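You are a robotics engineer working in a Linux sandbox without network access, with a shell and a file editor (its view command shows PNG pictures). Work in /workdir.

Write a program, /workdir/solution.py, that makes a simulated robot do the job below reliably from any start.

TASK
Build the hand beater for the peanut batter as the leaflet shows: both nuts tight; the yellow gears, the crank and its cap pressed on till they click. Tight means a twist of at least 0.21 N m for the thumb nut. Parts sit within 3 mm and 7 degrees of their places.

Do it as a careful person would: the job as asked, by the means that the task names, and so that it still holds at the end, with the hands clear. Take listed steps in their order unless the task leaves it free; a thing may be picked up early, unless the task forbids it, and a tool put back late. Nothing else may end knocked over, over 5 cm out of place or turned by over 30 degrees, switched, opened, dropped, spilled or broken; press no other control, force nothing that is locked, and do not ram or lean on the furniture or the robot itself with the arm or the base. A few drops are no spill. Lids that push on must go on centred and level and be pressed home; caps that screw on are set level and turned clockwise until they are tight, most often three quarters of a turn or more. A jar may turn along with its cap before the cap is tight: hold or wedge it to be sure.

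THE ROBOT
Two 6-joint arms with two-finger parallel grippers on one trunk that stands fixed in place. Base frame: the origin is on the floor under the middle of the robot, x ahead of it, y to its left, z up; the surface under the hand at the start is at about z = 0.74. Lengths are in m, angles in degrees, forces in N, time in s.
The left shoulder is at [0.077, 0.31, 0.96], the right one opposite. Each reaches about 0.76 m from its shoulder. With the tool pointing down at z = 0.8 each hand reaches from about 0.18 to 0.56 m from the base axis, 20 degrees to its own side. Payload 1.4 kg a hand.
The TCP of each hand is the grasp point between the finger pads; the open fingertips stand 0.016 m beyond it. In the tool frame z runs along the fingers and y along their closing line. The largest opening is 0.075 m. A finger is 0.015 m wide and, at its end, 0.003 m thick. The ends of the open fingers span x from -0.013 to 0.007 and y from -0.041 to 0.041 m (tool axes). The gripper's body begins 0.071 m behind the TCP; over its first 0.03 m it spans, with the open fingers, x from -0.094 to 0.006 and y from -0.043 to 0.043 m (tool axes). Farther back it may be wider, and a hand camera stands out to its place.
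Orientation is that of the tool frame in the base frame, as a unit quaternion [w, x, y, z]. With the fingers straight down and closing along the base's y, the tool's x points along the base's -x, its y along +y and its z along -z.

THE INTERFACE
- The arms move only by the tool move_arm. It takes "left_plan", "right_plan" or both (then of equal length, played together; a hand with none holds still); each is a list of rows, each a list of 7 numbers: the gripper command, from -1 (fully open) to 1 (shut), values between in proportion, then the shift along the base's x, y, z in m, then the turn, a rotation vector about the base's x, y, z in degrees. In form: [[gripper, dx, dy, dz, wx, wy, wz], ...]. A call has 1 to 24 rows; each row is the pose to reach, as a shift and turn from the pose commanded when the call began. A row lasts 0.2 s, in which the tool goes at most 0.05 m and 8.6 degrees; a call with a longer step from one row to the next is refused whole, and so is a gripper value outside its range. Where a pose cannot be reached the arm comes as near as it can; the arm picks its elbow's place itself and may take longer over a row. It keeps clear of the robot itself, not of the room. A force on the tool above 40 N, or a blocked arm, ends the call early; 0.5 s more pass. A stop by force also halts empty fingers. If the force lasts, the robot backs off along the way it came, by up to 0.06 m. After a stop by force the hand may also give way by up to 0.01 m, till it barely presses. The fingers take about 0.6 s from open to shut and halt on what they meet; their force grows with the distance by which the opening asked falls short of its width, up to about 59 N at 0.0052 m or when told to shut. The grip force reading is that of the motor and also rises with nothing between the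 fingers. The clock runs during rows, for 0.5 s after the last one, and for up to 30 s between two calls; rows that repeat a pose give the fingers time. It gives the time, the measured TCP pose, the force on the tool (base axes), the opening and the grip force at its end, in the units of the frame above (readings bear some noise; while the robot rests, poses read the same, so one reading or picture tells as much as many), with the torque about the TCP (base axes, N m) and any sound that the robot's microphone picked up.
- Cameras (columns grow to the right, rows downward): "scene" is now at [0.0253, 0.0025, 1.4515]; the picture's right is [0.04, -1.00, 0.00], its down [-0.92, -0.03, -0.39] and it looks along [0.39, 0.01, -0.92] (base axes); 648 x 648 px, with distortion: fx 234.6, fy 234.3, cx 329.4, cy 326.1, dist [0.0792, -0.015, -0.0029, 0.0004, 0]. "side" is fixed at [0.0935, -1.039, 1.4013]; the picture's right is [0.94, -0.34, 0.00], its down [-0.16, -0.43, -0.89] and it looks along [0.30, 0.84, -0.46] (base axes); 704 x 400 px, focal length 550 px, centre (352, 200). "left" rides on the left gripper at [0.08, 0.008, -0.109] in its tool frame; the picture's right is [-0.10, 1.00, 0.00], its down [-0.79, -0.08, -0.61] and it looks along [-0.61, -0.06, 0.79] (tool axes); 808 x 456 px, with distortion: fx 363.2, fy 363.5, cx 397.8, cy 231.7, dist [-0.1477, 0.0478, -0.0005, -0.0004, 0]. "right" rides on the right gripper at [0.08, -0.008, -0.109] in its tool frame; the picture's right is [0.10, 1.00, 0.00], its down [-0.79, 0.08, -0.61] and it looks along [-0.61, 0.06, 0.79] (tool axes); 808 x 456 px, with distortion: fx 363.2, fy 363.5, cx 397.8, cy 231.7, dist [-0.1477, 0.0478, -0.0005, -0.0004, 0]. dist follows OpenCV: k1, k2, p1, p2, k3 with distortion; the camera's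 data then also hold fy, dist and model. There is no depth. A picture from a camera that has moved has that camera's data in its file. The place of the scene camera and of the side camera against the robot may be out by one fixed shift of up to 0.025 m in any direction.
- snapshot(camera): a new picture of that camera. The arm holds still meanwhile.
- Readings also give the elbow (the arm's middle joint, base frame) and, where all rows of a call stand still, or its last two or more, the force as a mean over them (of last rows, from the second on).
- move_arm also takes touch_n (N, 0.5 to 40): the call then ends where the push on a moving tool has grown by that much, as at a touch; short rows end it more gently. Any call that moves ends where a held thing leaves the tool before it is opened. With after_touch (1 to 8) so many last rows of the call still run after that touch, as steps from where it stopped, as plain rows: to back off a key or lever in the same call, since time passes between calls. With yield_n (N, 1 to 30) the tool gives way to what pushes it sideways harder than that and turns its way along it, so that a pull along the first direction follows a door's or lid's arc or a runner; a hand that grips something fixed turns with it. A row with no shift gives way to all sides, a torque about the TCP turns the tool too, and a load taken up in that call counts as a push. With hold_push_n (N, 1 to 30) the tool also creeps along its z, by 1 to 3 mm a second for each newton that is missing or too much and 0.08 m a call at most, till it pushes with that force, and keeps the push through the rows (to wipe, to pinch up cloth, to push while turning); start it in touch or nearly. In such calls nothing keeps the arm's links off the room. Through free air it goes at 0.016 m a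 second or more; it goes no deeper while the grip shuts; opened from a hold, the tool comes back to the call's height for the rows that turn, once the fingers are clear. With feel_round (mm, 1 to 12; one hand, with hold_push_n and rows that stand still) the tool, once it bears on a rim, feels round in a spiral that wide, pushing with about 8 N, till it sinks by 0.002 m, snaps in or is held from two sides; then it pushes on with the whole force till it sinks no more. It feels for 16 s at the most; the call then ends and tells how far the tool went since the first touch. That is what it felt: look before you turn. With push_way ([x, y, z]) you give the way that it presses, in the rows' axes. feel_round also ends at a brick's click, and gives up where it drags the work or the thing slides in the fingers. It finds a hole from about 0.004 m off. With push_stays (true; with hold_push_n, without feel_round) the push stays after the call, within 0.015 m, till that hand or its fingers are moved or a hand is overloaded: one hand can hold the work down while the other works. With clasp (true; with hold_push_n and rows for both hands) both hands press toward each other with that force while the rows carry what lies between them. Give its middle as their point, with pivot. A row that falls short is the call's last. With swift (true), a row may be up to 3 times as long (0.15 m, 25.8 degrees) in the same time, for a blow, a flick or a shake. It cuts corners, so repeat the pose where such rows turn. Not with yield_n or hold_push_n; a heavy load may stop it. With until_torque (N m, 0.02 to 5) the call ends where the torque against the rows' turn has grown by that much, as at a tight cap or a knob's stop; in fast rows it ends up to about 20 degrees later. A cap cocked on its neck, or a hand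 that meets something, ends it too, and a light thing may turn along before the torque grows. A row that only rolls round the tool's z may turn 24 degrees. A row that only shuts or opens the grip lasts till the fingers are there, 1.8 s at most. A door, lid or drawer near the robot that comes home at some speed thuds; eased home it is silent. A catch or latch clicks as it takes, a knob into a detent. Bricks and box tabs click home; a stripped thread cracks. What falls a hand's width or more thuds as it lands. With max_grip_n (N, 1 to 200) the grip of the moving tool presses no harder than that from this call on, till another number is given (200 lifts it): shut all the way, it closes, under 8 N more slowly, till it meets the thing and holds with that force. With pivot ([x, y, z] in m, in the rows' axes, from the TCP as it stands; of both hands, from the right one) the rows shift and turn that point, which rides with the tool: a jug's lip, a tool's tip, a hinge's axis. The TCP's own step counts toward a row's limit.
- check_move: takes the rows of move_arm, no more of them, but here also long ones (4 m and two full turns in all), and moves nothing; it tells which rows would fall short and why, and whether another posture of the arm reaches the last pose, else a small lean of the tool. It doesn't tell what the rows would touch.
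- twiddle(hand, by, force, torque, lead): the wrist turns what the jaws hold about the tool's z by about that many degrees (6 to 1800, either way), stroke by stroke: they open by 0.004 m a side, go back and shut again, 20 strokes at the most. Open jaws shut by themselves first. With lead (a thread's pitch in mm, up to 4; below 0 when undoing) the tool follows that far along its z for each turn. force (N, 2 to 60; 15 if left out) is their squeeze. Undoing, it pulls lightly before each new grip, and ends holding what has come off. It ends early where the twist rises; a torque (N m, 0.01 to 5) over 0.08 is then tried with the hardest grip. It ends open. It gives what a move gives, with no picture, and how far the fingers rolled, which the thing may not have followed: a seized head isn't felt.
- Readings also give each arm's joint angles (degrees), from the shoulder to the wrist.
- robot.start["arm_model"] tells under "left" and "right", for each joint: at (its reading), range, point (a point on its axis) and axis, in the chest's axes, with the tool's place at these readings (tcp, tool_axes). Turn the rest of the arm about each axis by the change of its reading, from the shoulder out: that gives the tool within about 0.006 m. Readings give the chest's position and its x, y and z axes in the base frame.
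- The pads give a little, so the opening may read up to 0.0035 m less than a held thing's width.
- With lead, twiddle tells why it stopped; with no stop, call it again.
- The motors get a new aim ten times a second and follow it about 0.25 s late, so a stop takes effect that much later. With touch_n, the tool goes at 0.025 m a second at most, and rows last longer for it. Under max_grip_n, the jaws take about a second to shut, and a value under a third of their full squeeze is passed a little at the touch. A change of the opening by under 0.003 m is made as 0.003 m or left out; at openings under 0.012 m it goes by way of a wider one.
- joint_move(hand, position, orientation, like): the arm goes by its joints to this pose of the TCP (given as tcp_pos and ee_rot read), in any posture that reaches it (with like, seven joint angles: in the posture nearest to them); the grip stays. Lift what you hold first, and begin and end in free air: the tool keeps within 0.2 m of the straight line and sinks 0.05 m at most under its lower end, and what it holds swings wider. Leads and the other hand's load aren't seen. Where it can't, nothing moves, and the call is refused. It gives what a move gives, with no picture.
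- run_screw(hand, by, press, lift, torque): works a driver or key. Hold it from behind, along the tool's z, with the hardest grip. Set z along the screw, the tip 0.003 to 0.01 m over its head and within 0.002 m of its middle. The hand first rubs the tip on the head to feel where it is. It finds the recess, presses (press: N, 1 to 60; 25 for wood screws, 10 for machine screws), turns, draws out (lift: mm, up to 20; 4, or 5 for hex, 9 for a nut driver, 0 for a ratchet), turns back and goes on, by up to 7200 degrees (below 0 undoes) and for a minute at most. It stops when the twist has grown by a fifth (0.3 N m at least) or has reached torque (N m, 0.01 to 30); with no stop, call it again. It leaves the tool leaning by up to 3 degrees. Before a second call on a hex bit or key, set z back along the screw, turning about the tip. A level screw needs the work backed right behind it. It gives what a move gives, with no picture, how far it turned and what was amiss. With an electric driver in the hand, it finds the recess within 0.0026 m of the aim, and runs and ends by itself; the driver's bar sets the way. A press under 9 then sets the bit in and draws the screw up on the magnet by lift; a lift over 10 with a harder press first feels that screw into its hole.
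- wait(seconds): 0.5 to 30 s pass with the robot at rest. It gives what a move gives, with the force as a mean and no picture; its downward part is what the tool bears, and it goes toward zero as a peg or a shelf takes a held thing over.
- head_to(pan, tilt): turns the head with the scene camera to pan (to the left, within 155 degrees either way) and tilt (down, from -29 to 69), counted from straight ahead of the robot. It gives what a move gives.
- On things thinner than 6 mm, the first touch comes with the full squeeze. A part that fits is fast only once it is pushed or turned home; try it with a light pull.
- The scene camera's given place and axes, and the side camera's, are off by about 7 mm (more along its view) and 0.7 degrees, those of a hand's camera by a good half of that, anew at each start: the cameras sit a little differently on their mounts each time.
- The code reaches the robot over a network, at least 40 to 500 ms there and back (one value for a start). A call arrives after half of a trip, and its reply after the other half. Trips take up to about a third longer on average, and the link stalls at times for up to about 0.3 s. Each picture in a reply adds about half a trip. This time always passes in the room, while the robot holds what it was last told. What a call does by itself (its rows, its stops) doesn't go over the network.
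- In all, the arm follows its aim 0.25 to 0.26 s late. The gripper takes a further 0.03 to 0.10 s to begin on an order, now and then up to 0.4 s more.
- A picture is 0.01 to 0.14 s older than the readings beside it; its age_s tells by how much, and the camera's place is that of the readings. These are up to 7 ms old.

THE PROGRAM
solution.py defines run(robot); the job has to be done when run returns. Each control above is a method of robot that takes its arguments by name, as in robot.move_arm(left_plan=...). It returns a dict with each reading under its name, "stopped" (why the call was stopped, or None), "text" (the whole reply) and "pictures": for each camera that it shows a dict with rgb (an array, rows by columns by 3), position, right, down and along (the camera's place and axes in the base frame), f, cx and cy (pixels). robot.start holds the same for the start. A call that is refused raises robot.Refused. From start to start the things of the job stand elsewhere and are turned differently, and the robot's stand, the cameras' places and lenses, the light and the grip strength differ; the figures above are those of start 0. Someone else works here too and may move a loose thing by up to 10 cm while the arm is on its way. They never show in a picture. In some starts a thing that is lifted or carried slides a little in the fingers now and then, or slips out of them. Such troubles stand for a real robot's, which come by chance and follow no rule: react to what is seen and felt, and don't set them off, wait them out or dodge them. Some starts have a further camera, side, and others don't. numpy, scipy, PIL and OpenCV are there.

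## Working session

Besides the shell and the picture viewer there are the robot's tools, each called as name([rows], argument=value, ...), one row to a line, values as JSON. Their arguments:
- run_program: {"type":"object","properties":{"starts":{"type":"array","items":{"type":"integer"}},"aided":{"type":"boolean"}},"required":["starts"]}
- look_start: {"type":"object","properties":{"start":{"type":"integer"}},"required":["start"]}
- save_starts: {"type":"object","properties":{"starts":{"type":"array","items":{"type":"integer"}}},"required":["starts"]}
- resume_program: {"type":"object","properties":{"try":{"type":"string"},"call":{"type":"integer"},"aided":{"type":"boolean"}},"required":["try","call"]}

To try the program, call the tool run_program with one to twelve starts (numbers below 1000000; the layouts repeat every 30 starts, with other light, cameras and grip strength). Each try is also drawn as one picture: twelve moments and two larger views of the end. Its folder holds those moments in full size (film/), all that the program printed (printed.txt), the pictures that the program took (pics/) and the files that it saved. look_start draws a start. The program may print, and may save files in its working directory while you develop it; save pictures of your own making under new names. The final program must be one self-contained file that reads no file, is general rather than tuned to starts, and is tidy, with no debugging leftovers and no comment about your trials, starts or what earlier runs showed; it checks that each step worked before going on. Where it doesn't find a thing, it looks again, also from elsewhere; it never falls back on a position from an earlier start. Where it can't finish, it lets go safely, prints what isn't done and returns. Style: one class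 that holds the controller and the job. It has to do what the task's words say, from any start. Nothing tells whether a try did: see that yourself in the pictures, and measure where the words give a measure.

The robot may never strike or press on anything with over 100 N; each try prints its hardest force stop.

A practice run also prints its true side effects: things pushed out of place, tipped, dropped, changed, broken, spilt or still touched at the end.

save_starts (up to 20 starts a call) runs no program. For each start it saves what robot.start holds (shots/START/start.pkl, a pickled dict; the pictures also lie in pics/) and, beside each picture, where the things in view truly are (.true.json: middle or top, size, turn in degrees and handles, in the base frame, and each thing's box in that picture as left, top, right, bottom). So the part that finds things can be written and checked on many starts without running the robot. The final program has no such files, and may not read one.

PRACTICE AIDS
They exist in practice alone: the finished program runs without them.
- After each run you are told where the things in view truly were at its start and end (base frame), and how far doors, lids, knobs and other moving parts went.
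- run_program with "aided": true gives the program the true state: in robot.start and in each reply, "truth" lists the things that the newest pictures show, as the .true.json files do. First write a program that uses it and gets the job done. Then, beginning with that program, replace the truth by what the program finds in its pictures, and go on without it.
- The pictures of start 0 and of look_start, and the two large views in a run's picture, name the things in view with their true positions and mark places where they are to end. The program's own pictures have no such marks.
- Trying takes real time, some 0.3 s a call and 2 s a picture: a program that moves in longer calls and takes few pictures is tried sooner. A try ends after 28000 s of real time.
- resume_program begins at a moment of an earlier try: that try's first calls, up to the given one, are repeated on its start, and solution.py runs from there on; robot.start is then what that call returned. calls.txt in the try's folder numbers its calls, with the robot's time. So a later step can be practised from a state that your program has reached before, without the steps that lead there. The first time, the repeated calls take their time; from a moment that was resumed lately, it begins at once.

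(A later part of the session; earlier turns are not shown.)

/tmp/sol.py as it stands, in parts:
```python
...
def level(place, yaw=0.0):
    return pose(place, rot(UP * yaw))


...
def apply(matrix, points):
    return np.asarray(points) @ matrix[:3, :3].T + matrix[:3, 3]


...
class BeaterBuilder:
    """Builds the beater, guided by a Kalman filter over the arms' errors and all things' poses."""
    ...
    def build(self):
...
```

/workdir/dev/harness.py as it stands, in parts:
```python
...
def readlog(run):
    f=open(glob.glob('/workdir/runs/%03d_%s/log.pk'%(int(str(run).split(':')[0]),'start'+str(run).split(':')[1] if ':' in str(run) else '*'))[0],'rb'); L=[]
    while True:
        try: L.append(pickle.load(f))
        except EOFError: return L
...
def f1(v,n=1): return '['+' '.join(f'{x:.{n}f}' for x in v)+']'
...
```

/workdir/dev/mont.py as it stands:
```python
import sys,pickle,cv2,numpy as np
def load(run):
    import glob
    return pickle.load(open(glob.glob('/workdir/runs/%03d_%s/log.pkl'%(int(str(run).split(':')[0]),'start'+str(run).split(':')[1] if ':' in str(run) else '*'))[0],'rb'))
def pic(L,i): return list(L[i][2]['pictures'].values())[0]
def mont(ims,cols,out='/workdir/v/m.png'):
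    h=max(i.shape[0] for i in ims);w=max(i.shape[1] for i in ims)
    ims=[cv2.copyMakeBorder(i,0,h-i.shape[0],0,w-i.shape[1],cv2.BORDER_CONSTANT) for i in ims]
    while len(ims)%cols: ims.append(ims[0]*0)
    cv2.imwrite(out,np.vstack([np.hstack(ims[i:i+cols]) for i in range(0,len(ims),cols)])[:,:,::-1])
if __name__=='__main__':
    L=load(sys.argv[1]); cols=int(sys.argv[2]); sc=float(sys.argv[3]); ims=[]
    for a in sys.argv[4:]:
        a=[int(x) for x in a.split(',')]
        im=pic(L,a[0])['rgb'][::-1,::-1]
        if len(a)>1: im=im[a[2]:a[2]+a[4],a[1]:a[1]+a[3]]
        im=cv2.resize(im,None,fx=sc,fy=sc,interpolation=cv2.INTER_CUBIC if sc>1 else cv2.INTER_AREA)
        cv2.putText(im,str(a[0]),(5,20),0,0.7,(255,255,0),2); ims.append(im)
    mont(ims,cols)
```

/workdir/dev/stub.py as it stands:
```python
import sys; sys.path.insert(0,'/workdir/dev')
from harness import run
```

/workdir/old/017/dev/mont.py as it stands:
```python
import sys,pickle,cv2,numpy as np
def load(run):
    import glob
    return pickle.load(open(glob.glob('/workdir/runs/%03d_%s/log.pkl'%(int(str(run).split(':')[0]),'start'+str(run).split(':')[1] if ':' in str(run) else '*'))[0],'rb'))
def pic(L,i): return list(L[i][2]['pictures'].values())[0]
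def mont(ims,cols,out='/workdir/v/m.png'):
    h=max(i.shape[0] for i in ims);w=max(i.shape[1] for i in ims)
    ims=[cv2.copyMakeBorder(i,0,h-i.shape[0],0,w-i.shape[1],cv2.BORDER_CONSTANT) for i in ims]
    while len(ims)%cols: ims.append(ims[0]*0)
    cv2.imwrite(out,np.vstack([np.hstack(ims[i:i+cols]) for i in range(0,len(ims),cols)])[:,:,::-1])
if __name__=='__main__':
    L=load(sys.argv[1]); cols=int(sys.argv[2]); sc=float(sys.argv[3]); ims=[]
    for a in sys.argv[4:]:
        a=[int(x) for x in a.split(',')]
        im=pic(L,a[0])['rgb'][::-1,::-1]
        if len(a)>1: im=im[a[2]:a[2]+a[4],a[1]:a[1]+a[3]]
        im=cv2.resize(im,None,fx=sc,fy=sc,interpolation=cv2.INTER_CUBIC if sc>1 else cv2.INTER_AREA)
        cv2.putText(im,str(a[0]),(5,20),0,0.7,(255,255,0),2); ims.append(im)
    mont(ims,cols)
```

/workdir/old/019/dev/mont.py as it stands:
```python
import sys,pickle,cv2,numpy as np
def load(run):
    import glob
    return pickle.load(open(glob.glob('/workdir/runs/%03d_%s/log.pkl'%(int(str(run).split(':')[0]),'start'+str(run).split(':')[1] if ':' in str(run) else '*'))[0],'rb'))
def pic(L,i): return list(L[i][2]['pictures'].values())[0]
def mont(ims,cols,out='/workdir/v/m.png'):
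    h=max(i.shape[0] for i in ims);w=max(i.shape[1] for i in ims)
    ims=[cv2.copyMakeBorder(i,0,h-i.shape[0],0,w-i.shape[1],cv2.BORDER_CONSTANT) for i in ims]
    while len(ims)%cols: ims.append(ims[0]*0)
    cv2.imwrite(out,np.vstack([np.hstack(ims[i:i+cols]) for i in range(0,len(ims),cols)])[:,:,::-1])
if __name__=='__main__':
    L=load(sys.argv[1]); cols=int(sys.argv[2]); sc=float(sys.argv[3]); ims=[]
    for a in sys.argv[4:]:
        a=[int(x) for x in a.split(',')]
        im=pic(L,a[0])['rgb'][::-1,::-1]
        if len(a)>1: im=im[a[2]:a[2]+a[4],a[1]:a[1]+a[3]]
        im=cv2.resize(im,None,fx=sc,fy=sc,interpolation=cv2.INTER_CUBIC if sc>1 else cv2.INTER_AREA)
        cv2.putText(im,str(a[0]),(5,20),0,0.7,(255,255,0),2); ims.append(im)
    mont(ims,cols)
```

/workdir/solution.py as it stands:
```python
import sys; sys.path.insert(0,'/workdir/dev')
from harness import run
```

```bash
cd /workdir && cat src/b_solids.py src/c_vision.py
```

```text
# ---------------------------------------------------------------- convex solids (drawn in mm)

def lathe(profile, x=0.0, y=0.0, sides=32):
    angle = np.arange(sides) * 2 * np.pi / sides
    return np.vstack([np.c_[x + r * np.cos(angle), y + r * np.sin(angle), np.full(sides, z)]
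                      for r, z in profile])


def rod(radius, low, high, x=0.0, y=0.0, sides=32):
    return lathe([(radius, low), (radius, high)], x, y, sides)


def prism(corners, low, high):
    return np.array([(x, y, z) for z in (low, high) for x, y in corners], float)


def box(x0, x1, y0, y1, low, high):
    return prism([(x0, y0), (x1, y0), (x1, y1), (x0, y1)], low, high)


def slab(half_x, half_y, high, radius):
    """A box on the origin with all its edges rounded."""
    ball = lathe([(radius * np.cos(a), radius * np.sin(a)) for a in np.radians([0, 30, 60, 89])], sides=12)
    corner = ball[np.all(ball[:, :2] > -1e-6, 1)] + np.array([half_x, half_y, high / 2]) - radius
    return np.vstack([corner * sign for sign in box(-1, 1, -1, 1, -1, 1)]) + UP * high / 2


def around(points, count):
    return [points @ rot(UP * 2 * np.pi * k / count).T for k in range(count)]


def teeth(count, flank, low, high):
    return around(prism([(r, side * w) for r, w in flank for side in (-1, 1)], low, high), count)


def solid(paint, points, *holes):
    """The hull of the points less the holes, with its planes and points strewn along its edges."""
    points = np.asarray(points, float) * MM
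    hull = ConvexHull(points)
    face = np.repeat(np.arange(len(hull.simplices)), 3)
    other = hull.neighbors.ravel()
    ends = np.stack([np.roll(hull.simplices, k, axis=1).ravel() for k in (1, 2)], 1)
    bend = np.sum(hull.equations[face, :3] * hull.equations[other, :3], 1)
    real = np.flatnonzero((face < other) & (bend < 0.99999))
    centre = (points.min(0) + points.max(0)) / 2
    radius = norm(points - centre, axis=1).max()
    span = points[ends[:, 1]] - points[ends[:, 0]]
    counts = np.ceil(norm(span[real], axis=1) / np.clip(radius / 30, MM, 4 * MM)).astype(int)
    edge, count = np.repeat(real, counts), np.repeat(counts, counts)
    share = (np.arange(len(edge)) - np.repeat(np.cumsum(counts) - counts, counts) + 0.5) / count
    distinct = np.unique(np.round(hull.equations, 5) + 0.0, axis=0, return_index=True)[1]
    return Rec(paint=paint, corners=points, centre=centre, radius=radius, planes=hull.equations[distinct],
               ends=ends[edge], share=share,  # DEV
               spots=points[ends[edge, 0]] + share[:, None] * span[edge], runs=span[edge] / count[:, None],
               sides=np.stack([hull.equations[face[edge]], hull.equations[other[edge]]]),
               crease=bend[edge] < 0.55, lot=np.arange(len(edge)) * 0.618034 % 1,
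               holes=[solid(paint, hole) for hole in holes])


def passage(piece, eye, rays):
    """Where rays enter and leave a hull, and through which of its planes."""
    rate = rays @ piece.planes[:, :3].T
    rate[rate == 0] = 1e-12
    reach = -(piece.planes[:, :3] @ eye + piece.planes[:, 3]) / rate
    into, out = np.where(rate < 0, reach, -np.inf), np.where(rate > 0, reach, np.inf)
    first, last, rows = into.argmax(1), out.argmin(1), np.arange(len(rays))
    return into[rows, first], out[rows, last], first, last


def cast(placed, eye, rays):
    """What unit rays from the eye meet first among (solids, pose) pairs."""
    hit = Rec(depth=np.full(len(rays), 9.0), owner=np.full(len(rays), -1),
              paint=np.full(len(rays), ANY), normal=np.zeros((len(rays), 3)))
    for number, (pieces, matrix) in enumerate(placed):
        origin, ways = apply(inv(matrix), eye), rays @ matrix[:3, :3]
        for piece in pieces:
            toward = piece.centre - origin
            clear = toward @ toward - piece.radius ** 2
            near = np.flatnonzero(ways @ toward > (np.sqrt(clear) if clear > 0 else -9))
            if not len(near):
                continue
            enter, leave, plane, _ = passage(piece, origin, ways[near])
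            met = (enter < leave) & (enter > 0) & (enter < hit.depth[near])
            near, enter, leave, normal = near[met], enter[met], leave[met], piece.planes[plane[met], :3]
            for hole in piece.holes if len(near) else ():
                begin, end, _, plane = passage(hole, origin, ways[near])
                inside = (begin < enter + 1e-6) & (end > enter)
                enter[inside], normal[inside] = end[inside], -hole.planes[plane[inside], :3]
            met = (enter < leave - 1e-6) & (enter < hit.depth[near])
            near = near[met]
            hit.depth[near], hit.owner[near], hit.paint[near] = enter[met], number, piece.paint
            hit.normal[near] = normal[met] @ matrix[:3, :3].T
    return hit


def clearance(ones, others, most=0.03):
    """About the least distance between two lists of (solids, pose) pairs."""
    ones, others = ([(piece, matrix) for pieces, matrix in placed for piece in pieces]
                    for placed in (ones, others))
    a, b = (np.array([[*apply(matrix, piece.centre), piece.radius] for piece, matrix in placed])
            for placed in (ones, others))
    apart = norm(a[:, None, :3] - b[:, :3], axis=2) - a[:, None, 3] - b[:, 3]
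    for i, j in sorted(np.argwhere(apart < most).tolist(), key=lambda pair: apart[tuple(pair)]):
        for (piece, matrix), (other, there) in ((ones[i], others[j]), (others[j], ones[i])):
            if apart[i, j] < most:
                points = apply(inv(there) @ matrix, piece.spots)
                points = points[norm(points - other.centre, axis=1) < other.radius + most]
                most = (points @ other.planes[:, :3].T + other.planes[:, 3]).max(1).min(initial=most)
    return most


# ---------------------------------------------------------------- pictures

def project(view, camera, points):
    local = (points - camera[:3, 3]) @ camera[:3, :3]
    x, y = (local[..., k] / np.maximum(local[..., 2], 1e-3) for k in (0, 1))
    k1, k2, p1, p2, k3 = view.dist
    r2 = np.minimum(x * x + y * y, 3.0)
    gain = 1 + r2 * (k1 + r2 * (k2 + r2 * k3))
    bent = np.stack([x * gain + 2 * p1 * x * y + p2 * (r2 + 2 * x * x),
                     y * gain + 2 * p2 * x * y + p1 * (r2 + 2 * y * y)], -1)
    return np.where(local[..., 2:] > 0.02, bent * view.lens.diagonal()[:2] + view.lens[:2, 2], -1e3)


def rays_through(view, camera, pixels):
    flat = cv2.undistortPointsIter(np.array(pixels, float).reshape(-1, 1, 2), view.lens, view.dist,
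                                   None, None, (cv2.TERM_CRITERIA_COUNT, 20, 0))[:, 0]
    rays = np.c_[flat, np.ones(len(flat))] @ camera[:3, :3].T
    return rays / norm(rays, axis=1, keepdims=True)


def inside(view, pixels, margin):
    return np.all((pixels > margin) & (pixels < view.size - 1 - margin), -1)


def sample(image, pixels):
    return cv2.remap(image, pixels.astype(np.float32), None, cv2.INTER_LINEAR,
                     borderMode=cv2.BORDER_REPLICATE)


def ramp(value, zero, one):
    return np.clip((value - zero) / (one - zero), 0, 1)


def likeness(rgb):
    """For each paint, from 0 to 1, how well each colour suits it."""
    r, g, b = (rgb[..., k].astype(np.float32) + 6 for k in range(3))
    top = np.maximum(np.maximum(r, g), b)
    vivid = 1 - np.minimum(np.minimum(r, g), b) / top
    warm = ramp(g / r, 0.56, 0.66) * ramp(g / r, 1.02, 0.94)
    suits = {RED: ramp(g / r, 0.68, 0.54) * ramp(b / g, 0.5, 0.68),
             YELLOW: warm * ramp(b / g, 0.58, 0.44),
             BLUE: ramp(r / b, 0.72, 0.55) * ramp(g / b, 0.92, 0.8),
             BLACK: ramp(top, 135, 100) * ramp(vivid, 0.5, 0.3),
             WHITE: ramp(top, 90, 130) * ramp(vivid, 0.36, 0.24),
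             WOOD: warm * ramp(b / g, 0.36, 0.5) * ramp(b / g, 0.95, 0.85) * ramp(top, 45, 75),
             TEAL: ramp(g / r, 1.02, 1.1) * ramp(g / b, 0.8, 0.9)}
    suits[GRIPPER] = suits[BLACK]
    return np.stack([suits.get(paint, np.ones_like(r)) for paint in range(ANY + 1)])


def make_view(picture):
    rgb = np.asarray(picture["rgb"])
    lens = np.array([[picture["f"], 0, picture["cx"]],
                     [0, picture.get("fy", picture["f"]), picture["cy"]], [0, 0, 1]])
    lens[:2, 2] -= 0.5
    u, _, vt = np.linalg.svd(np.array([picture["right"], picture["down"], picture["along"]]).T)
    smooth = cv2.GaussianBlur(rgb.astype(np.float32), (0, 0), 0.6)
    return Rec(rgb=rgb, smooth=smooth, lens=lens, dist=np.array(picture.get("dist", np.zeros(5)), float),
               told=pose(picture["position"], u @ vt), size=np.array(rgb.shape[1::-1]))


def outline(view, camera, placed, wanted, beside=1.5):
    """Points on those edges of the wanted things that should show in the view."""
    eye, found = camera[:3, 3], []
    tags = []  # DEV
    for number in wanted:
        pieces, matrix = placed[number]
        origin = np.r_[apply(inv(matrix), eye), 1]
        for piece in pieces:
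            if piece.paint == VAGUE:
                continue
            for part in [piece] + piece.holes:
                a, b = part.sides @ origin > 0
                shows = (a != b) | (a & part.crease) if part is piece else part.crease
                found.append(np.c_[apply(matrix, part.spots[shows]), part.runs[shows] @ matrix[:3, :3].T,
                                   part.lot[shows], np.full(shows.sum(), number)])
                tags.append(getattr(part, "base", 0) + np.flatnonzero(shows))  # DEV
    found = np.vstack(found)
    pixel = project(view, camera, found[:, :3])
    along = project(view, camera, found[:, :3] + found[:, 3:6]) - pixel
    length = norm(along, axis=1)
    keep = inside(view, pixel, 4) & (found[:, 6] * 3 < length)
    point, owner, pixel, along = found[keep, :3], found[keep, 7].astype(int), pixel[keep], along[keep]
    across = along[:, ::-1] * [1, -1] / length[keep, None]
    slope = np.stack([np.sum((project(view, camera, point + 1e-5 * axis) - pixel) * across, 1) / 1e-5
                      for axis in np.eye(3)], 1)
    aside = beside * slope / np.sum(slope ** 2, 1, keepdims=True)
    rays = np.vstack([point - aside, point + aside, point]) - eye
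    distance = norm(rays, axis=1)
    hit = cast(placed, eye, rays / distance[:, None])
    before, paint = (distance - hit.depth).reshape(3, -1), hit.paint.reshape(3, -1)[:2]
    normal, foreign = hit.normal.reshape(3, -1, 3), hit.owner.reshape(3, -1) != owner
    marked = (paint[0] != paint[1]) | (np.sum(normal[0] * normal[1], 1) < 0.7) & (paint[0] != WOOD)
    marked &= ~np.all((paint == GRIPPER) | (paint == VAGUE), 0)
    shows = marked & (before[2] < 0.4 * MM) & ~np.any(foreign & (before > 6 * MM), 0)
    return Rec(point=point[shows], owner=owner[shows], pixel=pixel[shows], across=across[shows],
               tag=np.concatenate(tags)[keep][shows],  # DEV
               slope=slope[shows], aside=aside[shows], paint=paint[:, shows])


def find_edges(view, line, reach, count=4):
    """Adds to an outline the best picture edges across each point: their offsets and merits."""
    steps = np.arange(-reach - 3.0, reach + 4.0)
    along = line.across[:, None, ::-1] * [1, -1]
    pixels = line.pixel[:, None] + steps[:, None] * line.across[:, None]
    one, middle, two = (sample(view.smooth, pixels + side * along) for side in (-1, 0, 1))
    colour = (one + middle + two) / 3
    tones = np.array([[0.33, 0.34, 0.33], [0.6, -0.6, 0], [0.3, 0.3, -0.6]], np.float32).T
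    change = norm((colour[:, 3:-1] - colour[:, 1:-3]) @ tones, axis=2)
    askew = norm((two - one)[:, 3:-3] @ tones, axis=2)
    lower, peak, upper = change[:, :-2], change[:, 1:-1], change[:, 2:]
    suits, rows = likeness(colour), np.arange(len(colour))
    merit = peak ** 2 / (peak ** 2 + 3 * askew ** 2 + 30) * peak / (peak + 15) * (peak > lower) * (peak >= upper)
    for paint, own, far in ((line.paint[0], np.s_[:, 1:-5], np.s_[:, 5:-1]),
                            (line.paint[1], np.s_[:, 5:-1], np.s_[:, 1:-5])):
        suit = suits[paint, rows]
        ends = ((line.paint[0] != line.paint[1]) & (paint <= WOOD))[:, None]
        merit = merit * (0.25 + 0.75 * suit[own]) * (1 - 0.6 * ends * suit[far])
    best = rows[:, None], np.argsort(-merit, 1)[:, :count]
    fine = (upper - lower)[best] / np.maximum(2 * (2 * peak - lower - upper)[best], 1e-6)
    line.offset, line.merit = steps[3:-3][best[1]] + np.clip(fine, -0.5, 0.5), merit[best]
    return line


def match(line, moved, blur):
    """The offset that each outline point asks for, once moved so far, and the trust in it."""
    odds = line.merit * np.exp(-0.5 * ((line.offset - moved[:, None]) / np.reshape(blur, (-1, 1))) ** 2)
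    total = odds.sum(1) * ((line.paint[0] != line.paint[1]) | (blur < 1.1))
    sharp = odds ** 2 + 1e-30
    return np.sum(sharp * line.offset, 1) / sharp.sum(1), total / (total + 0.15)


def covered(view, camera, placed):
    """The mask of the pixels that show these solids."""
    pixels = np.mgrid[1:view.size[0]:3, 1:view.size[1]:3].T
    owner = cast(placed, camera[:3, 3], rays_through(view, camera, pixels)).owner.reshape(pixels.shape[:2])
    return cv2.resize(np.uint8(owner >= 0), view.size) > 0


def stencil(placed, there, margin):
    """Pairs of points to either side of a shape's edges as seen from the origin, and their paints."""
    zoom = 5 * norm(there[:3, 3]) / margin
    view = Rec(size=np.array([2000, 2000]), dist=np.zeros(5), lens=np.array([[zoom, 0, 1000], [0, zoom, 1000]]))
    gaze = pose(turn=rot([0, np.arctan2(there[0, 3], there[2, 3]), 0]))
    line = outline(view, gaze, [(pieces, there @ matrix) for pieces, matrix in placed], range(len(placed)), 5)
    chosen = np.flatnonzero((line.paint[0] != line.paint[1]) & (line.paint.min(0) < VAGUE))
    chosen = chosen[(np.arange(64) * 0.618034 % 1 * len(chosen)).astype(int)]
    return np.stack([line.point - line.aside, line.point + line.aside])[:, chosen], line.paint[:, chosen]


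def search(view, camera, placed, height, period, known):
    """Level poses on the table where a shape suits the picture beside the known things, with scores."""
    eye, found = camera[:3, 3], []
    size = max(norm(apply(matrix, piece.corners)[:, :2], axis=1).max()
               for pieces, matrix in placed for piece in pieces)
    step = max(size / 25, 2.5 * MM, 2 * (eye[2] - height) / view.lens[0, 0])
    suits = likeness(view.smooth)
    ground = suits[[WOOD, TEAL]].max(0)
    suits[METAL] = (1 - suits[:BLACK].max(0)) * (1 - 0.6 * ground)
    suits[:VAGUE] *= ~covered(view, camera, known)
    suits[VAGUE:] = 0.6 + 0.4 * ground
    for ring in np.arange(0.05, 0.7, 0.1):
        farther, bearings = np.mgrid[-0.05:0.05:step, 0:2 * np.pi:step / (ring + 0.05)].reshape(2, -1)

        def spot(points, chosen):
            flat = (points[..., 0] + farther[chosen] + 1j * points[..., 1]) * np.exp(1j * bearings[chosen])
            return np.stack(np.broadcast_arrays(flat.real, flat.imag, points[..., 2]), -1) + eye

        foot = np.array([ring, 0, height - eye[2]])
        feet = spot(foot, np.s_[:])
        usable = np.flatnonzero(np.all((feet[:, :2] > WORK_AREA[0]) & (feet[:, :2] < WORK_AREA[1]), 1)
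                                & inside(view, project(view, camera, feet), 4))
        for turn in np.linspace(0, period, int(period * size / step / 2) + 1, endpoint=False)[:len(usable)]:
            points, paints = stencil(placed, level(foot, turn), step)
            left, total = usable, np.zeros(len(usable))
            for first, last, least in ((0, 6, 0.12), (6, 20, 0.2), (20, 64, 0.25)):
                pixels = project(view, camera, spot(points[:, None, first:last], left[:, None]))
                column, row = np.moveaxis(np.clip(pixels + 0.5, 0, view.size - 1).astype(int), -1, 0)
                paint = paints[:, None, first:last]
                fitting = suits[paint, row, column] * (1 - (paint <= BLACK) * suits[paint, row[::-1], column[::-1]])
                contrast = norm(np.subtract(*view.smooth[row, column]), axis=-1)
                total = total + np.sum(fitting.prod(0) * ramp(contrast, 10, 45), 1)
                left, total = left[total > least * last], total[total > least * last]
            found += [(total[k] / 64, feet[left[k]], turn + bearings[left[k]]) for k in np.argsort(-total)[:50]]
    best = []
    for score, foot, yaw in sorted(found, key=lambda entry: -entry[0]):
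        if len(best) < 4 and all(norm(foot - other[:3, 3]) > max(size / 2, 15 * MM) for _, other in best):
            best.append((score, level(foot, snapped(-np.pi / 2, yaw, period))))
    return best
```

```bash
cd /workdir && cat > dev/build.py <<'EOF'
import glob,sys
src=''.join(open(f).read() for f in sorted(glob.glob('/workdir/src/*.py')))
src=''.join(l for l in src.splitlines(True) if not l.rstrip().endswith('# DEV'))
head='''"""Builds the hand beater from its kit with two soft arms.

Every part is modelled as convex solids. Their outlines are fitted to the pictures of both hand cameras,
which tells where the parts are and how far the arms stray from their readings. One hand works while
the other one watches, and each step is checked by sight, sound or torque before the next begins.
"""
'''
out=head+src+'''

def run(robot):
    BeaterBuilder(robot).build()
'''
open(sys.argv[1] if len(sys.argv)>1 else '/workdir/solution.py','w').write(out)
print(len(out.splitlines()),'lines',len(out),'bytes, longest',max(map(len,out.splitlines())))
EOF
cp solution.py dev/stub.py; python dev/build.py /tmp/sol.py && python -c "
import sys; sys.path.insert(0,'/tmp'); import sol; print('ok')"; cat dev/tr.py dev/jump.py dev/mo.py dev/replay.py; ls runs | tail -20; df -h /workdir | tail -1
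```

```text
1228 lines 63487 bytes, longest 118
ok
from harness import *
L=readlog(sys.argv[1]); last={}
for i,(n,kw,r) in enumerate(L):
    o=[(f1(np.array(t['centre'])*1e3,0),t.get('yaw'),t.get('tilt')) for t in r.get('truth') or [] if sys.argv[2] in t['name']]
    if o and int(sys.argv[3])<=i<=int(sys.argv[4]): print(i,*o)
from harness import *
# things that change while not held
for run in sys.argv[1:]:
    L=readlog(run); prev=[]; print('##',run)
    for i,(n,kw,r) in enumerate(L):
        if 'left_tcp_pos' in r: R=r
        T=r.get('truth') or []
        for t in T:
            c=np.array(t['centre']); same=[p for p in prev if p['name']==t['name']]
            if not same or len(same)<sum(q['name']==t['name'] for q in T): continue
            p=min(same,key=lambda p:norm(p['centre']-c)); d=(c-p['centre'])*1e3
            if norm(d)>55 and t['name'] in('thumb nut','small gear','beater whisk','spacer sleeve'): continue
            dy=wrap((t.get('yaw')or 0)-(p.get('yaw')or 0),360); dt=(t.get('tilt')or 0)-(p.get('tilt')or 0)
            near=min(norm((apply(pose(R[h+'_tcp_pos'],Rotation.from_quat(np.roll(R[h+'_ee_rot'],-1)).as_matrix()),PAD)-c)[:2])+(R[h+'_finger_force']<3) for h in('left','right'))
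            if (norm(d)>2.5 or abs(dy)>4 or abs(dt)>3) and near>(.075 if 'bowl' in t['name'] else .045): print(i,n,t['name'],f1(c*1e3,0),f1(d,0),dy,dt)
        prev=T
import sys; sys.path.insert(0,'/workdir/dev')
from mont import *
mont([cv2.resize(cv2.imread(f)[:,:,::-1],None,fx=float(sys.argv[2]),fy=float(sys.argv[2]),interpolation=cv2.INTER_AREA) for f in sys.argv[3:]],int(sys.argv[1]))
from harness import *
import exp
class Fake:
    def __init__(s,L,stop): s.L=L[:stop]; s.start=unpack(L[0][2]); s.n=0; s.lastn=0; s.npic=0; s.truth=s.start.get('truth'); s.Refused=KeyError
    def tell(s,h): pass
    def __getattr__(s,name):
        def call(**kw):
            s.n+=1
            if s.n>=len(s.L): raise SystemExit
            assert s.L[s.n][0]==name,(s.n,name); r=unpack(s.L[s.n][2]); s.truth=r.get('truth') or s.truth; return r
        return call
if __name__=='__main__':
  os.makedirs('/tmp/rp',exist_ok=True); os.chdir('/tmp/rp')
  for run in sys.argv[2:]:
    print('##',run)
    try: exp.main(BeaterBuilder(Fake(readlog(run),int(sys.argv[1])+1)))
    except SystemExit: pass
017_start6
017_start9
018_start33
018_start34
018_start35
018_start37
018_start38
018_start40
018_start41
018_start43
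018_start47
018_start50
018_start56
018_start59
019_start39
019_start40
019_start42
019_start47
019_start53
019_start56
/dev/vda        252G  6.4G   75G   8% /
```

```bash
cd /workdir && grep -n "CK" runs/019_start53/out.txt | head -12; awk '/#18[0-9] /{f=1} f{print} /#206 /{exit}' runs/019_start53/out.txt | cut -c1-210 | head -70
```

```text
78:== CK 13 call 36 clock 85.7 pics 16
115:== CK 12 call 62 clock 125.9 pics 26
156:== CK 11 call 92 clock 168.6 pics 36
196:== CK 10 call 121 clock 211.9 pics 46
235:== CK 9 call 150 clock 256.4 pics 56
276:== CK 8 call 178 clock 297.0 pics 66
   #180 fit right 0.65/0.65 sta62 dec68 bow62 sle55 whi60 whi49
  >180 confirm 0.64 true-est [-9.6 4.3 0.1] yaw -90.0/-90 tilt 0 z [8 28] 
   #181 r 4r d[0.9 -0.9 -30.3 -0.3 0.4 -0.4] z789.4 F[-0 0 1] T[0.02 0.06 -0.04] o33.7/0 lag[0.1 -0.4 2.3 0.1 -0.1 0.2] {'swift': False} 
   #182 fit right 0.59/0.60 sta58 dec60 bow56 sle54 whi37 whi47
  >182 confirm 0.59 true-est [-9.7 4.2 0.0] yaw -90.0/-91 tilt 0 z [8 28] 
   #183 r 5r d[-0.6 -0.1 -16.9 -0.0 0.1 -0.0] z772.1 F[-1 0 2] T[-0.03 0.05 0.01] o33.7/0 lag[-1.2 -0.6 1.8 -0.2 0.4 0.1] {'swift': False} 
   #184 fit right 0.57/0.58 sta57 dec50 bow56 sle55 whi40 whi53
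  >184 confirm 0.53 true-est [-9.6 4.1 -0.0] yaw -90.0/-90 tilt 0 z [8 28] 
   #185 r 2r d[0.0 0.0 0.0 0.0 0.0 0.0] z771.6 F[-1 -0 0] T[0.01 0.01 0.02] o14.5/56 lag[-1.5 -0.7 1.3 -0.1 0.5 0.2]  
   #186 r 4r d[0.0 -0.3 25.1 -0.0 0.2 0.1] z794.2 F[-3 0 -0] T[-0.03 -0.05 -0.09] o14.5/56 lag[-2.5 -1.1 -1.2 -0.2 0.5 -0.0] {'swift': False} 
   #187 fit right 0.61/0.62 sta62 yel52 dec67 bow62 sle56 whi47 whi60
  >187 held yellow gear [-0.5 0.1 -0.7 -0.3 -0.1 0.1] true-est [-8.9 3.9 0.1] yaw -90.0/-90 tilt 0 z [31 51] 
   watch -30 0.31
   #188 l 9r d[-123.8 60.6 68.1 -5.5 -8.2 -0.7] z955.1 F[2 -1 0] T[0.00 0.00 0.02] o74.9/0 lag[0.9 -1.6 -2.2 0.2 0.2 0.1] {'swift': False} 
   #189 r 20r d[128.0 294.5 132.0 0.6 -0.4 42.1] z926.9 F[1 0 1] T[0.00 0.03 -0.06] o14.5/56 lag[0.4 -1.9 -0.4 -0.2 0.3 -0.6] {'swift': False} 
   #190 fit right 0.59/0.60 sta63 yel53 dec71 bow67 whi51
   #191 fit left 0.56/0.55 sta57 yel35 dec67 bow59 sle64 sle56 whi60 whi51
  >191 off yellow gear [2.9 -1.9 63.3 -0.0 0.0 -1.1] true-est [-12.6 4.9 -0.8] yaw -49.0/-49 tilt 0 z [159 179] 
   #192 r 10r d[-1.6 1.3 -42.9 0.0 -0.1 0.8] z885.7 F[6 5 1] T[-0.10 0.02 -0.06] o14.5/56 lag[-0.5 -1.5 1.2 -0.2 0.4 -0.1] {'swift': False} 
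   #193 fit right 0.59/0.60 sta42 yel51 dec61 bow68 whi54
   #194 fit left 0.56/0.56 sta57 yel35 dec66 bow63 sle64 sle58 whi61 whi41
  >194 off yellow gear [0.2 -0.2 21.9 -0.1 0.1 -0.1] true-est [-11.9 5.3 -0.5] yaw -48.0/-48 tilt 0 z [117 138] 
   #195 r 2r d[-0.2 0.3 -4.3 0.0 -0.0 0.1] z880.4 F[2 2 0] T[0.01 0.08 -0.02] o14.5/56 lag[-1.7 -1.5 0.3 -0.3 0.5 -0.2] {'swift': False} 
   #196 r 12r d[-7.5 -7.5 -25.6 -2.3 2.4 -0.2] z864.8 F[-2 -2 -0] T[0.08 -0.07 0.00] o14.5/56 lag[4.5 4.8 10.2 1.3 -1.5 0.1] {'swift': False} 
  >196 entry yellow gear [-2.5 -1.8 1.0 -0.8 0.6 0.1] 
   #197 r 8r d[3.0 3.1 -3.6 1.0 -1.0 0.1] z864.7 F[3 2 4] T[-0.05 0.04 0.02] o14.5/56 lag[4.4 3.8 13.7 1.3 -1.5 0.0] {'swift': False} 
  >197 down yellow gear [0.5 1.1 1.1 0.1 -0.4 0.2] 
   #198 r 8r d[-26.4 -26.0 -51.1 -7.2 7.4 -0.5] z862.0 F[-0 -1 9] T[0.02 -0.03 0.02] o14.5/56 lag[29.3 29.2 62.2 8.2 -8.7 0.6] {'swift': False} 
  >198 9 yellow gear [-0.7 -0.2 -1.6 -0.2 -0.2 0.2] 
   #199 r 5r d[-20.5 -18.5 -30.5 -4.8 4.9 -0.2] z860.0 F[-2 -2 14] T[0.12 -0.09 0.00] o14.5/56 lag[48.6 46.2 90.7 12.4 -13.1 0.6] {'swift': False} 
  >199 14 yellow gear [-2.1 -2.0 -3.7 -0.8 0.4 -0.0] 
   #200 r 5r d[-21.6 -20.2 -27.0 -4.8 4.9 -0.2] z857.8 F[-0 -1 19] T[0.15 -0.10 -0.01] o14.5/56 lag[69.4 65.0 115.5 17.0 -17.7 0.7] {'swift': False} 
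  >200 19 yellow gear [-3.3 -3.1 -6.0 -1.0 0.6 -0.0] 
   #201 r 5r d[-22.4 -21.4 -23.3 -4.8 4.9 -0.2] z852.3 F[-3 -3 23] T[0.22 -0.24 -0.05] o14.5/56 lag[90.4 84.2 133.3 21.2 -21.8 0.9] {'swift': False} {'heard': 'snap'}
  >201 24 yellow gear [-5.8 -4.7 -11.6 -1.6 1.4 0.1] 
   #202 r 21r d[88.6 81.8 125.5 20.7 -21.2 0.8] z863.2 F[-3 -2 1] T[0.17 -0.10 -0.02] o14.5/56 lag[6.3 7.6 18.6 2.4 -2.4 0.2] {'swift': False} 
   #203 r 10r d[7.5 8.6 58.2 2.7 -2.8 0.4] z895.5 F[-2 -1 -2] T[-0.01 -0.04 0.01] o26.4/0 lag[-1.3 -1.5 -7.3 -0.5 0.7 0.0] {'swift': False} 
   #204 fit left 0.48/0.48 sta58 yel36 dec60 bow13 sle55 sle31 whi19 whi18
   #205 fit right 0.51/0.51 sta64 yel55 dec65 bow4 whi23
  >205 free 0.55 yellow gear [1.5 0.2 0.1 -0.1 0.1 0.3] true-est [-12.0 4.6 -0.7] yaw -48.0/-48 tilt 0 z [96 116] 
  >205 free 0.19 whisk [0.1 -0.9 -0.0 0.5 -0.8 -2.5] true-est [-9.1 17.1 7.4] yaw -55.0/-125 tilt 27 z [23 123] 
  > forget whisk true-est [-9.1 17.1 7.4] yaw -55.0/-125 tilt 27 z [23 123] 
Setback: the whisk does not sit in its place
   #206 l 13r d[-153.2 245.9 18.9 10.4 16.9 -10.7] z976.3 F[0 -2 0] T[0.01 -0.02 0.03] o74.9/0 lag[2.8 0.9 0.1 0.1 -0.4 -0.0] {'swift': False} 
```

```bash
cd /workdir/dev && timeout 500 python jump.py 19:39 19:56 19:53 17:17 17:9 17:12 2>&1 | cut -c1-150 | head -70
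```

```text
## 19:39
176 move_arm large gear [437 -157 778] [-25 18 0] 1.0 0
## 19:56
198 move_arm beater whisk [493 108 805] [0 0 0] -18.0 -2
198 move_arm small gear [493 108 846] [1 0 0] -18.0 -2
349 move_arm gear bridge [507 73 845] [0 0 -5] 0.0 -1
354 move_arm thumb nut [391 -205 755] [4 50 0] 0.0 0
355 snapshot thumb nut [392 -199 755] [1 6 0] 0.0 0
## 19:53
175 move_arm beater whisk [509 110 805] [-2 -2 0] 1.0 -1
197 move_arm beater whisk [489 53 814] [4 14 9] 68.0 31
199 move_arm beater whisk [488 52 813] [-1 -1 -1] -1.0 -4
## 17:17
170 move_arm beater whisk [518 36 805] [2 -1 0] 12.0 1
210 move_arm small gear [391 -134 758] [4 51 0] 14.0 0
## 17:9
200 move_arm beater whisk [507 -1 809] [-3 -1 4] 74.0 11
201 move_arm beater whisk [519 5 812] [12 6 3] -2.0 13
## 17:12
120 move_arm gear deck [491 45 831] [0 0 -4] 0.0 -1
204 move_arm beater whisk [476 14 814] [-12 5 9] 3.0 31
```

```bash
cd /workdir && python dev/mo.py 2 0.5 runs/019_start53/o/193.jpg runs/019_start53/o/194.jpg runs/019_start53/o/205.jpg runs/019_start53/o/204.jpg; ls v | head; cat runs/019_start53/calls.txt | sed -n 194,204p | cut -c1-200
```

```text
a.png
m.png
o
s.png
194 321.9 s snapshot
195 323.4 s move_arm
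196 326.4 s move_arm
197 328.6 s move_arm
198 330.8 s move_arm
199 332.4 s move_arm
200 334.0 s move_arm
201 335.6 s move_arm
202 340.4 s move_arm
203 343.0 s move_arm
204 343.1 s snapshot
```

```bash
cd /workdir/dev && cat > tr2.py <<'EOF'
from harness import *
L=readlog(sys.argv[1])
for i,(n,kw,r) in enumerate(L):
    if not int(sys.argv[2])<=i<=int(sys.argv[3]) or not r.get('truth'): continue
    S=[t for t in r['truth'] if 'stand' in t['name']][0]; P=inv(level(S['centre'],S['yaw']*DEG))
    print(i,r.get('clock',''),*[t['name'].split()[-1][:3]+f1(apply(P,t['centre'])*1e3,0)+f"{t.get('yaw')}/{t.get('tilt')}" for t in r['truth'] if norm(apply(P,t['centre'])[:2])<.07])
print([t for t in L[int(sys.argv[2])][2]['truth'] if 'whisk' in t['name'] or 'bowl' in t['name']])
EOF
python tr2.py 19:53 192 205; python tr2.py 17:9 194 204 | head -11; python tr2.py 17:12 198 207 | head -10
```

```text
192 321.2 sta[0 0 0]-108.0/0 bow[0 0 -26]-136.0/0 dec[1 0 23]-108.0/0 whi[39 0 -3]-121.0/0 whi[-36 -0 -3]-120.0/0 gea[-38 0 60]-48.0/0
193  sta[0 0 0]-108.0/0 bow[0 0 -26]-136.0/0 dec[1 0 23]-108.0/0 whi[39 0 -3]-121.0/0 whi[-36 -0 -3]-120.0/0 gea[-38 0 60]-48.0/0
194  sta[0 0 0]-108.0/0 bow[0 0 -26]-136.0/0 dec[1 0 23]-108.0/0 whi[39 0 -3]-121.0/0 whi[-36 -0 -3]-120.0/0 gea[-38 0 60]-48.0/0
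195 323.4 sta[0 0 0]-108.0/0 bow[0 0 -26]-136.0/0 dec[1 0 23]-108.0/0 whi[39 0 -3]-121.0/0 whi[-36 -0 -3]-120.0/0 gea[-37 -0 54]-48.0/0
196 326.4 sta[0 0 0]-108.0/0 bow[0 0 -26]-136.0/0 dec[1 0 23]-108.0/0 whi[39 -1 -3]-121.0/0 whi[-36 -0 -3]-120.0/0 gea[-35 -1 40]-47.0/1
197 328.6 sta[-0 0 0]-108.0/0 bow[-10 29 -21]-86.0/3 dec[-0 1 23]-108.0/0 whi[24 -1 6]-53.0/31 whi[-39 2 -3]-118.0/0 gea[-40 2 39]-47.0/1
198 330.8 sta[-0 0 0]-108.0/0 bow[-10 29 -21]-86.0/3 dec[-0 1 23]-108.0/0 whi[24 -1 6]-54.0/31 whi[-39 2 -3]-118.0/0 gea[-40 2 39]-47.0/1
199 332.4 sta[-0 0 0]-108.0/0 bow[-10 29 -21]-86.0/2 dec[-0 1 23]-108.0/0 whi[26 -1 5]-55.0/27 whi[-39 2 -3]-118.0/0 gea[-40 2 39]-48.0/0
200 334.0 sta[-0 0 0]-108.0/0 bow[-10 29 -21]-86.0/2 dec[-0 1 23]-108.0/0 whi[26 -1 5]-55.0/27 whi[-39 2 -3]-118.0/0 gea[-40 2 39]-48.0/0
201 335.6 sta[-0 0 0]-108.0/0 bow[-10 29 -21]-86.0/2 dec[-0 1 23]-108.0/0 whi[26 -1 5]-55.0/27 whi[-39 2 -3]-118.0/0 gea[-39 2 38]-48.0/0
202 340.4 sta[-0 0 0]-108.0/0 bow[-10 30 -21]-86.0/1 dec[-0 1 23]-108.0/0 whi[26 -1 5]-55.0/27 whi[-39 2 -3]-118.0/0 gea[-39 2 38]-47.0/0
203 343.0 sta[-0 0 0]-108.0/0 bow[-10 30 -21]-86.0/1 dec[-0 1 23]-108.0/0 whi[26 -1 5]-55.0/27 whi[-39 2 -3]-118.0/0 gea[-39 2 38]-48.0/0
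204  sta[-0 0 0]-108.0/0 bow[-10 30 -21]-86.0/1 dec[-0 1 23]-108.0/0 whi[26 -1 5]-55.0/27 whi[-39 2 -3]-118.0/0 gea[-39 2 38]-48.0/0
205  sta[-0 0 0]-108.0/0 bow[-10 30 -21]-86.0/1 dec[-0 1 23]-108.0/0 whi[26 -1 5]-55.0/27 whi[-39 2 -3]-118.0/0 gea[-39 2 38]-48.0/0
[{'name': 'beater bowl', 'centre': [0.498, 0.076, 0.782], 'size': [0.124, 0.124, 0.06], 'yaw': -136.0, 'tilt': 0, 'foot_top_z': [0.752, 0.812]}, {'name': 'beater whisk', 'centre': [0.486, 0.039, 0.805], 'size': [0.037, 0.037, 0.086], 'yaw': -121.0, 'tilt': 0, 'foot_top_z': [0.762, 0.848]}, {'name': 'beater whisk', 'centre': [0.509, 0.11, 0.805], 'size': [0.037, 0.037, 0.086], 'yaw': -120.0, 'tilt': 0, 'foot_top_z': [0.762, 0.848]}, {'name': 'whisk tray', 'centre': [0.5, 0.373, 0.778], 'size': [0.28, 0.32, 0.076], 'yaw': -91.0, 'tilt': 0, 'foot_top_z': [0.74, 0.816]}]
194  sta[-0 0 0]-81.0/0 bow[-0 -1 -26]-120.0/0 dec[-0 -1 23]-81.0/0 whi[38 -0 -3]-117.0/0 whi[-37 -1 -3]-90.0/0 gea[-38 -1 56]-81.0/1
195 297.6 sta[-0 0 0]-81.0/0 bow[-0 -1 -26]-120.0/0 dec[-0 -1 23]-81.0/0 whi[38 -0 -3]-117.0/0 whi[-37 -1 -3]-90.0/0 gea[-38 -1 54]-81.0/1
196 300.6 sta[-0 0 0]-81.0/0 bow[-0 -1 -26]-120.0/0 dec[1 -1 23]-81.0/0 whi[38 -0 -3]-117.0/0 whi[-36 -1 -3]-91.0/1 gea[-36 -2 40]-81.0/1
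197 301.9 sta[-0 0 0]-81.0/0 bow[-0 -1 -26]-120.0/0 dec[-0 -1 23]-81.0/0 whi[38 -0 -3]-117.0/0 whi[-37 -1 -3]-91.0/0 gea[-36 -1 40]-81.0/2
198 304.0 sta[-0 0 0]-81.0/0 bow[-0 -1 -26]-120.0/0 dec[-0 -1 23]-81.0/0 whi[38 -0 -3]-117.0/0 whi[-37 -1 -3]-91.0/0 gea[-36 -1 39]-81.0/2
199 305.8 sta[-0 0 0]-81.0/0 bow[-0 -1 -26]-120.0/0 dec[-0 -1 23]-81.0/0 whi[38 -0 -3]-117.0/0 whi[-37 -1 -3]-91.0/0 gea[-36 -1 39]-81.0/2
200 307.6 sta[-0 0 0]-81.0/0 bow[-0 -1 -26]-120.0/0 dec[-0 0 23]-80.0/0 whi[39 -3 1]-43.0/11 whi[-38 -1 -3]-92.0/0 gea[-38 -2 38]-82.0/1
201 310.0 sta[-0 0 0]-81.0/0 bow[-0 -1 -26]-120.0/0 dec[1 -0 23]-80.0/1 whi[35 10 4]-45.0/24 whi[-36 -0 -3]-92.0/2 gea[-37 -2 39]-82.0/2
202 311.3 sta[-0 0 0]-81.0/0 bow[-0 -1 -26]-120.0/0 dec[1 -0 23]-80.0/1 whi[35 10 4]-45.0/24 whi[-36 -0 -3]-92.0/3 gea[-37 -2 39]-82.0/3
203 312.6 sta[-0 0 0]-81.0/0 bow[-0 -1 -26]-120.0/0 dec[1 -0 23]-80.0/0 whi[35 10 4]-45.0/24 whi[-36 -0 -3]-89.0/0 gea[-36 -0 38]-79.0/0
204 314.3 sta[-0 0 0]-81.0/0 bow[-0 -1 -26]-120.0/0 dec[1 -0 23]-80.0/0 whi[35 10 4]-45.0/24 whi[-36 -0 -3]-89.0/0 gea[-36 -0 38]-79.0/0
198 298.1 sta[0 0 0]-94.0/0 bow[-2 -2 -25]-129.0/1 dec[0 0 23]-94.0/0 whi[37 -0 -3]-114.0/0 whi[-37 -1 -3]-116.0/0 gea[-37 1 62]-64.0/1
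199 299.4 sta[0 0 0]-94.0/0 bow[-2 -2 -25]-129.0/1 dec[0 0 23]-94.0/0 whi[37 -0 -3]-114.0/0 whi[-37 -1 -3]-116.0/0 gea[-34 -1 52]-64.0/0
200 300.5 sta[0 0 0]-94.0/0 bow[-2 -2 -25]-129.0/1 dec[0 0 23]-94.0/0 whi[37 -0 -3]-114.0/0 whi[-37 -1 -3]-116.0/0 gea[-36 0 58]-64.0/1
201  sta[0 0 0]-94.0/0 bow[-2 -2 -25]-129.0/1 dec[0 0 23]-94.0/0 whi[37 -0 -3]-114.0/0 whi[-37 -1 -3]-116.0/0 gea[-36 0 58]-64.0/1
202  sta[0 0 0]-94.0/0 bow[-2 -2 -25]-129.0/1 dec[0 0 23]-94.0/0 whi[37 -0 -3]-114.0/0 whi[-37 -1 -3]-116.0/0 gea[-36 0 58]-64.0/1
203 302.8 sta[0 0 0]-94.0/0 bow[-2 -2 -25]-129.0/1 dec[0 0 23]-94.0/0 whi[37 -0 -3]-114.0/0 whi[-37 -1 -3]-116.0/0 gea[-37 0 58]-64.0/1
204 305.7 sta[0 0 0]-94.0/0 bow[-2 -2 -25]-129.0/1 dec[1 0 23]-94.0/0 whi[33 -13 6]-111.0/31 whi[-36 -1 -3]-124.0/0 gea[-36 -1 40]-64.0/1
205 307.1 sta[0 0 0]-94.0/0 bow[-2 -2 -25]-129.0/1 dec[1 0 23]-94.0/0 whi[33 -13 6]-111.0/31 whi[-36 -1 -3]-124.0/0 gea[-36 -1 40]-64.0/2
206 309.0 sta[0 0 0]-94.0/0 bow[-2 -2 -25]-129.0/1 dec[1 0 23]-94.0/0 whi[33 -13 6]-111.0/31 whi[-36 -1 -3]-124.0/0 gea[-36 -2 39]-64.0/2
207 310.8 sta[0 0 0]-94.0/0 bow[-2 -2 -25]-129.0/1 dec[1 0 23]-94.0/0 whi[33 -13 6]-111.0/31 whi[-36 -1 -3]-124.0/0 gea[-36 -2 39]-64.0/2
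```

View /workdir/v/m.png

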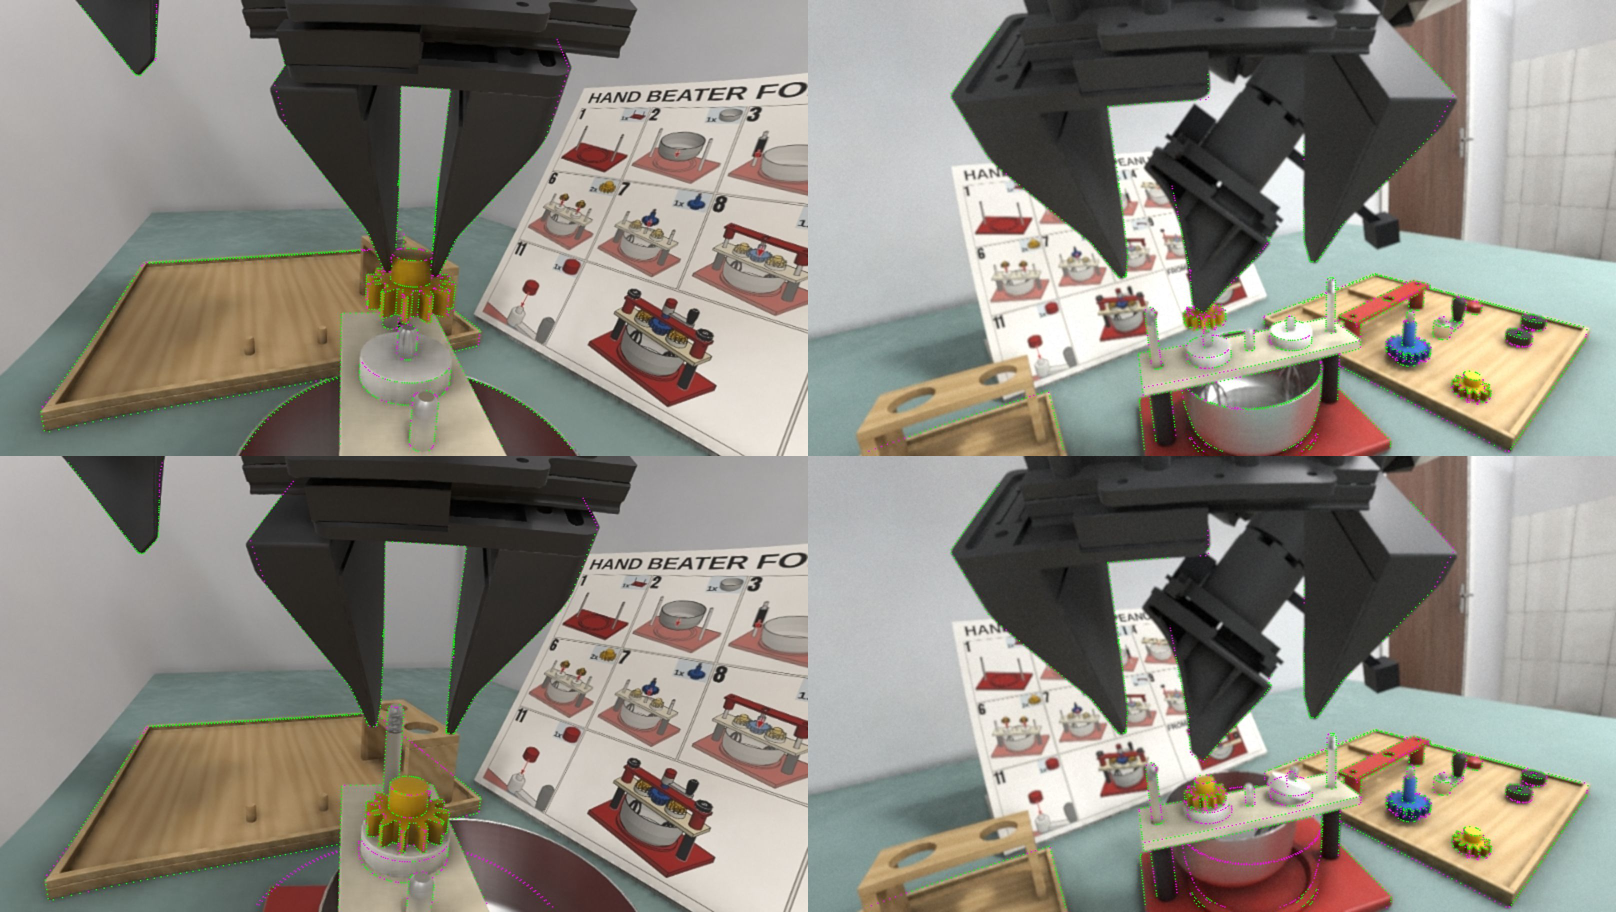

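```bash
cd /workdir && cat > dev/raw.py <<'EOF'
from harness import *
def show(tag,r):
    S=[t for t in r['truth'] if 'stand' in t['name']][0]; P=inv(level(S['centre'],S['yaw']*DEG))
    print(tag,r.get('clock',''),*[t['name'].split()[-1][:3]+f1(apply(P,t['centre'])*1e3,0)+f"{t.get('yaw'):.0f}/{t.get('tilt')}" for t in r['truth'] if norm(apply(P,t['centre'])[:2])<.07 and t is not S],r.get('heard') or '',f1(r['right_ft_force'],0))
def run(robot):
    import rawexp; rawexp.main(robot)
EOF
cat > dev/rawexp.py <<'EOF'
from raw import *
def main(robot):
    L=readlog('19:53'); show('start',robot.start)
    show('wait',robot.wait(seconds=4))
    rows=np.array(L[197][1]['right_plan']); last=np.zeros(6)
    for row in rows:
        show('row',robot.move_arm(right_plan=[[1,*(row[1:]-last).tolist()]])); last=row[1:]
EOF
printf "import sys; sys.path.insert(0,'/workdir/dev')\nfrom raw import run\n" > solution.py
```

```text
(no output)
```

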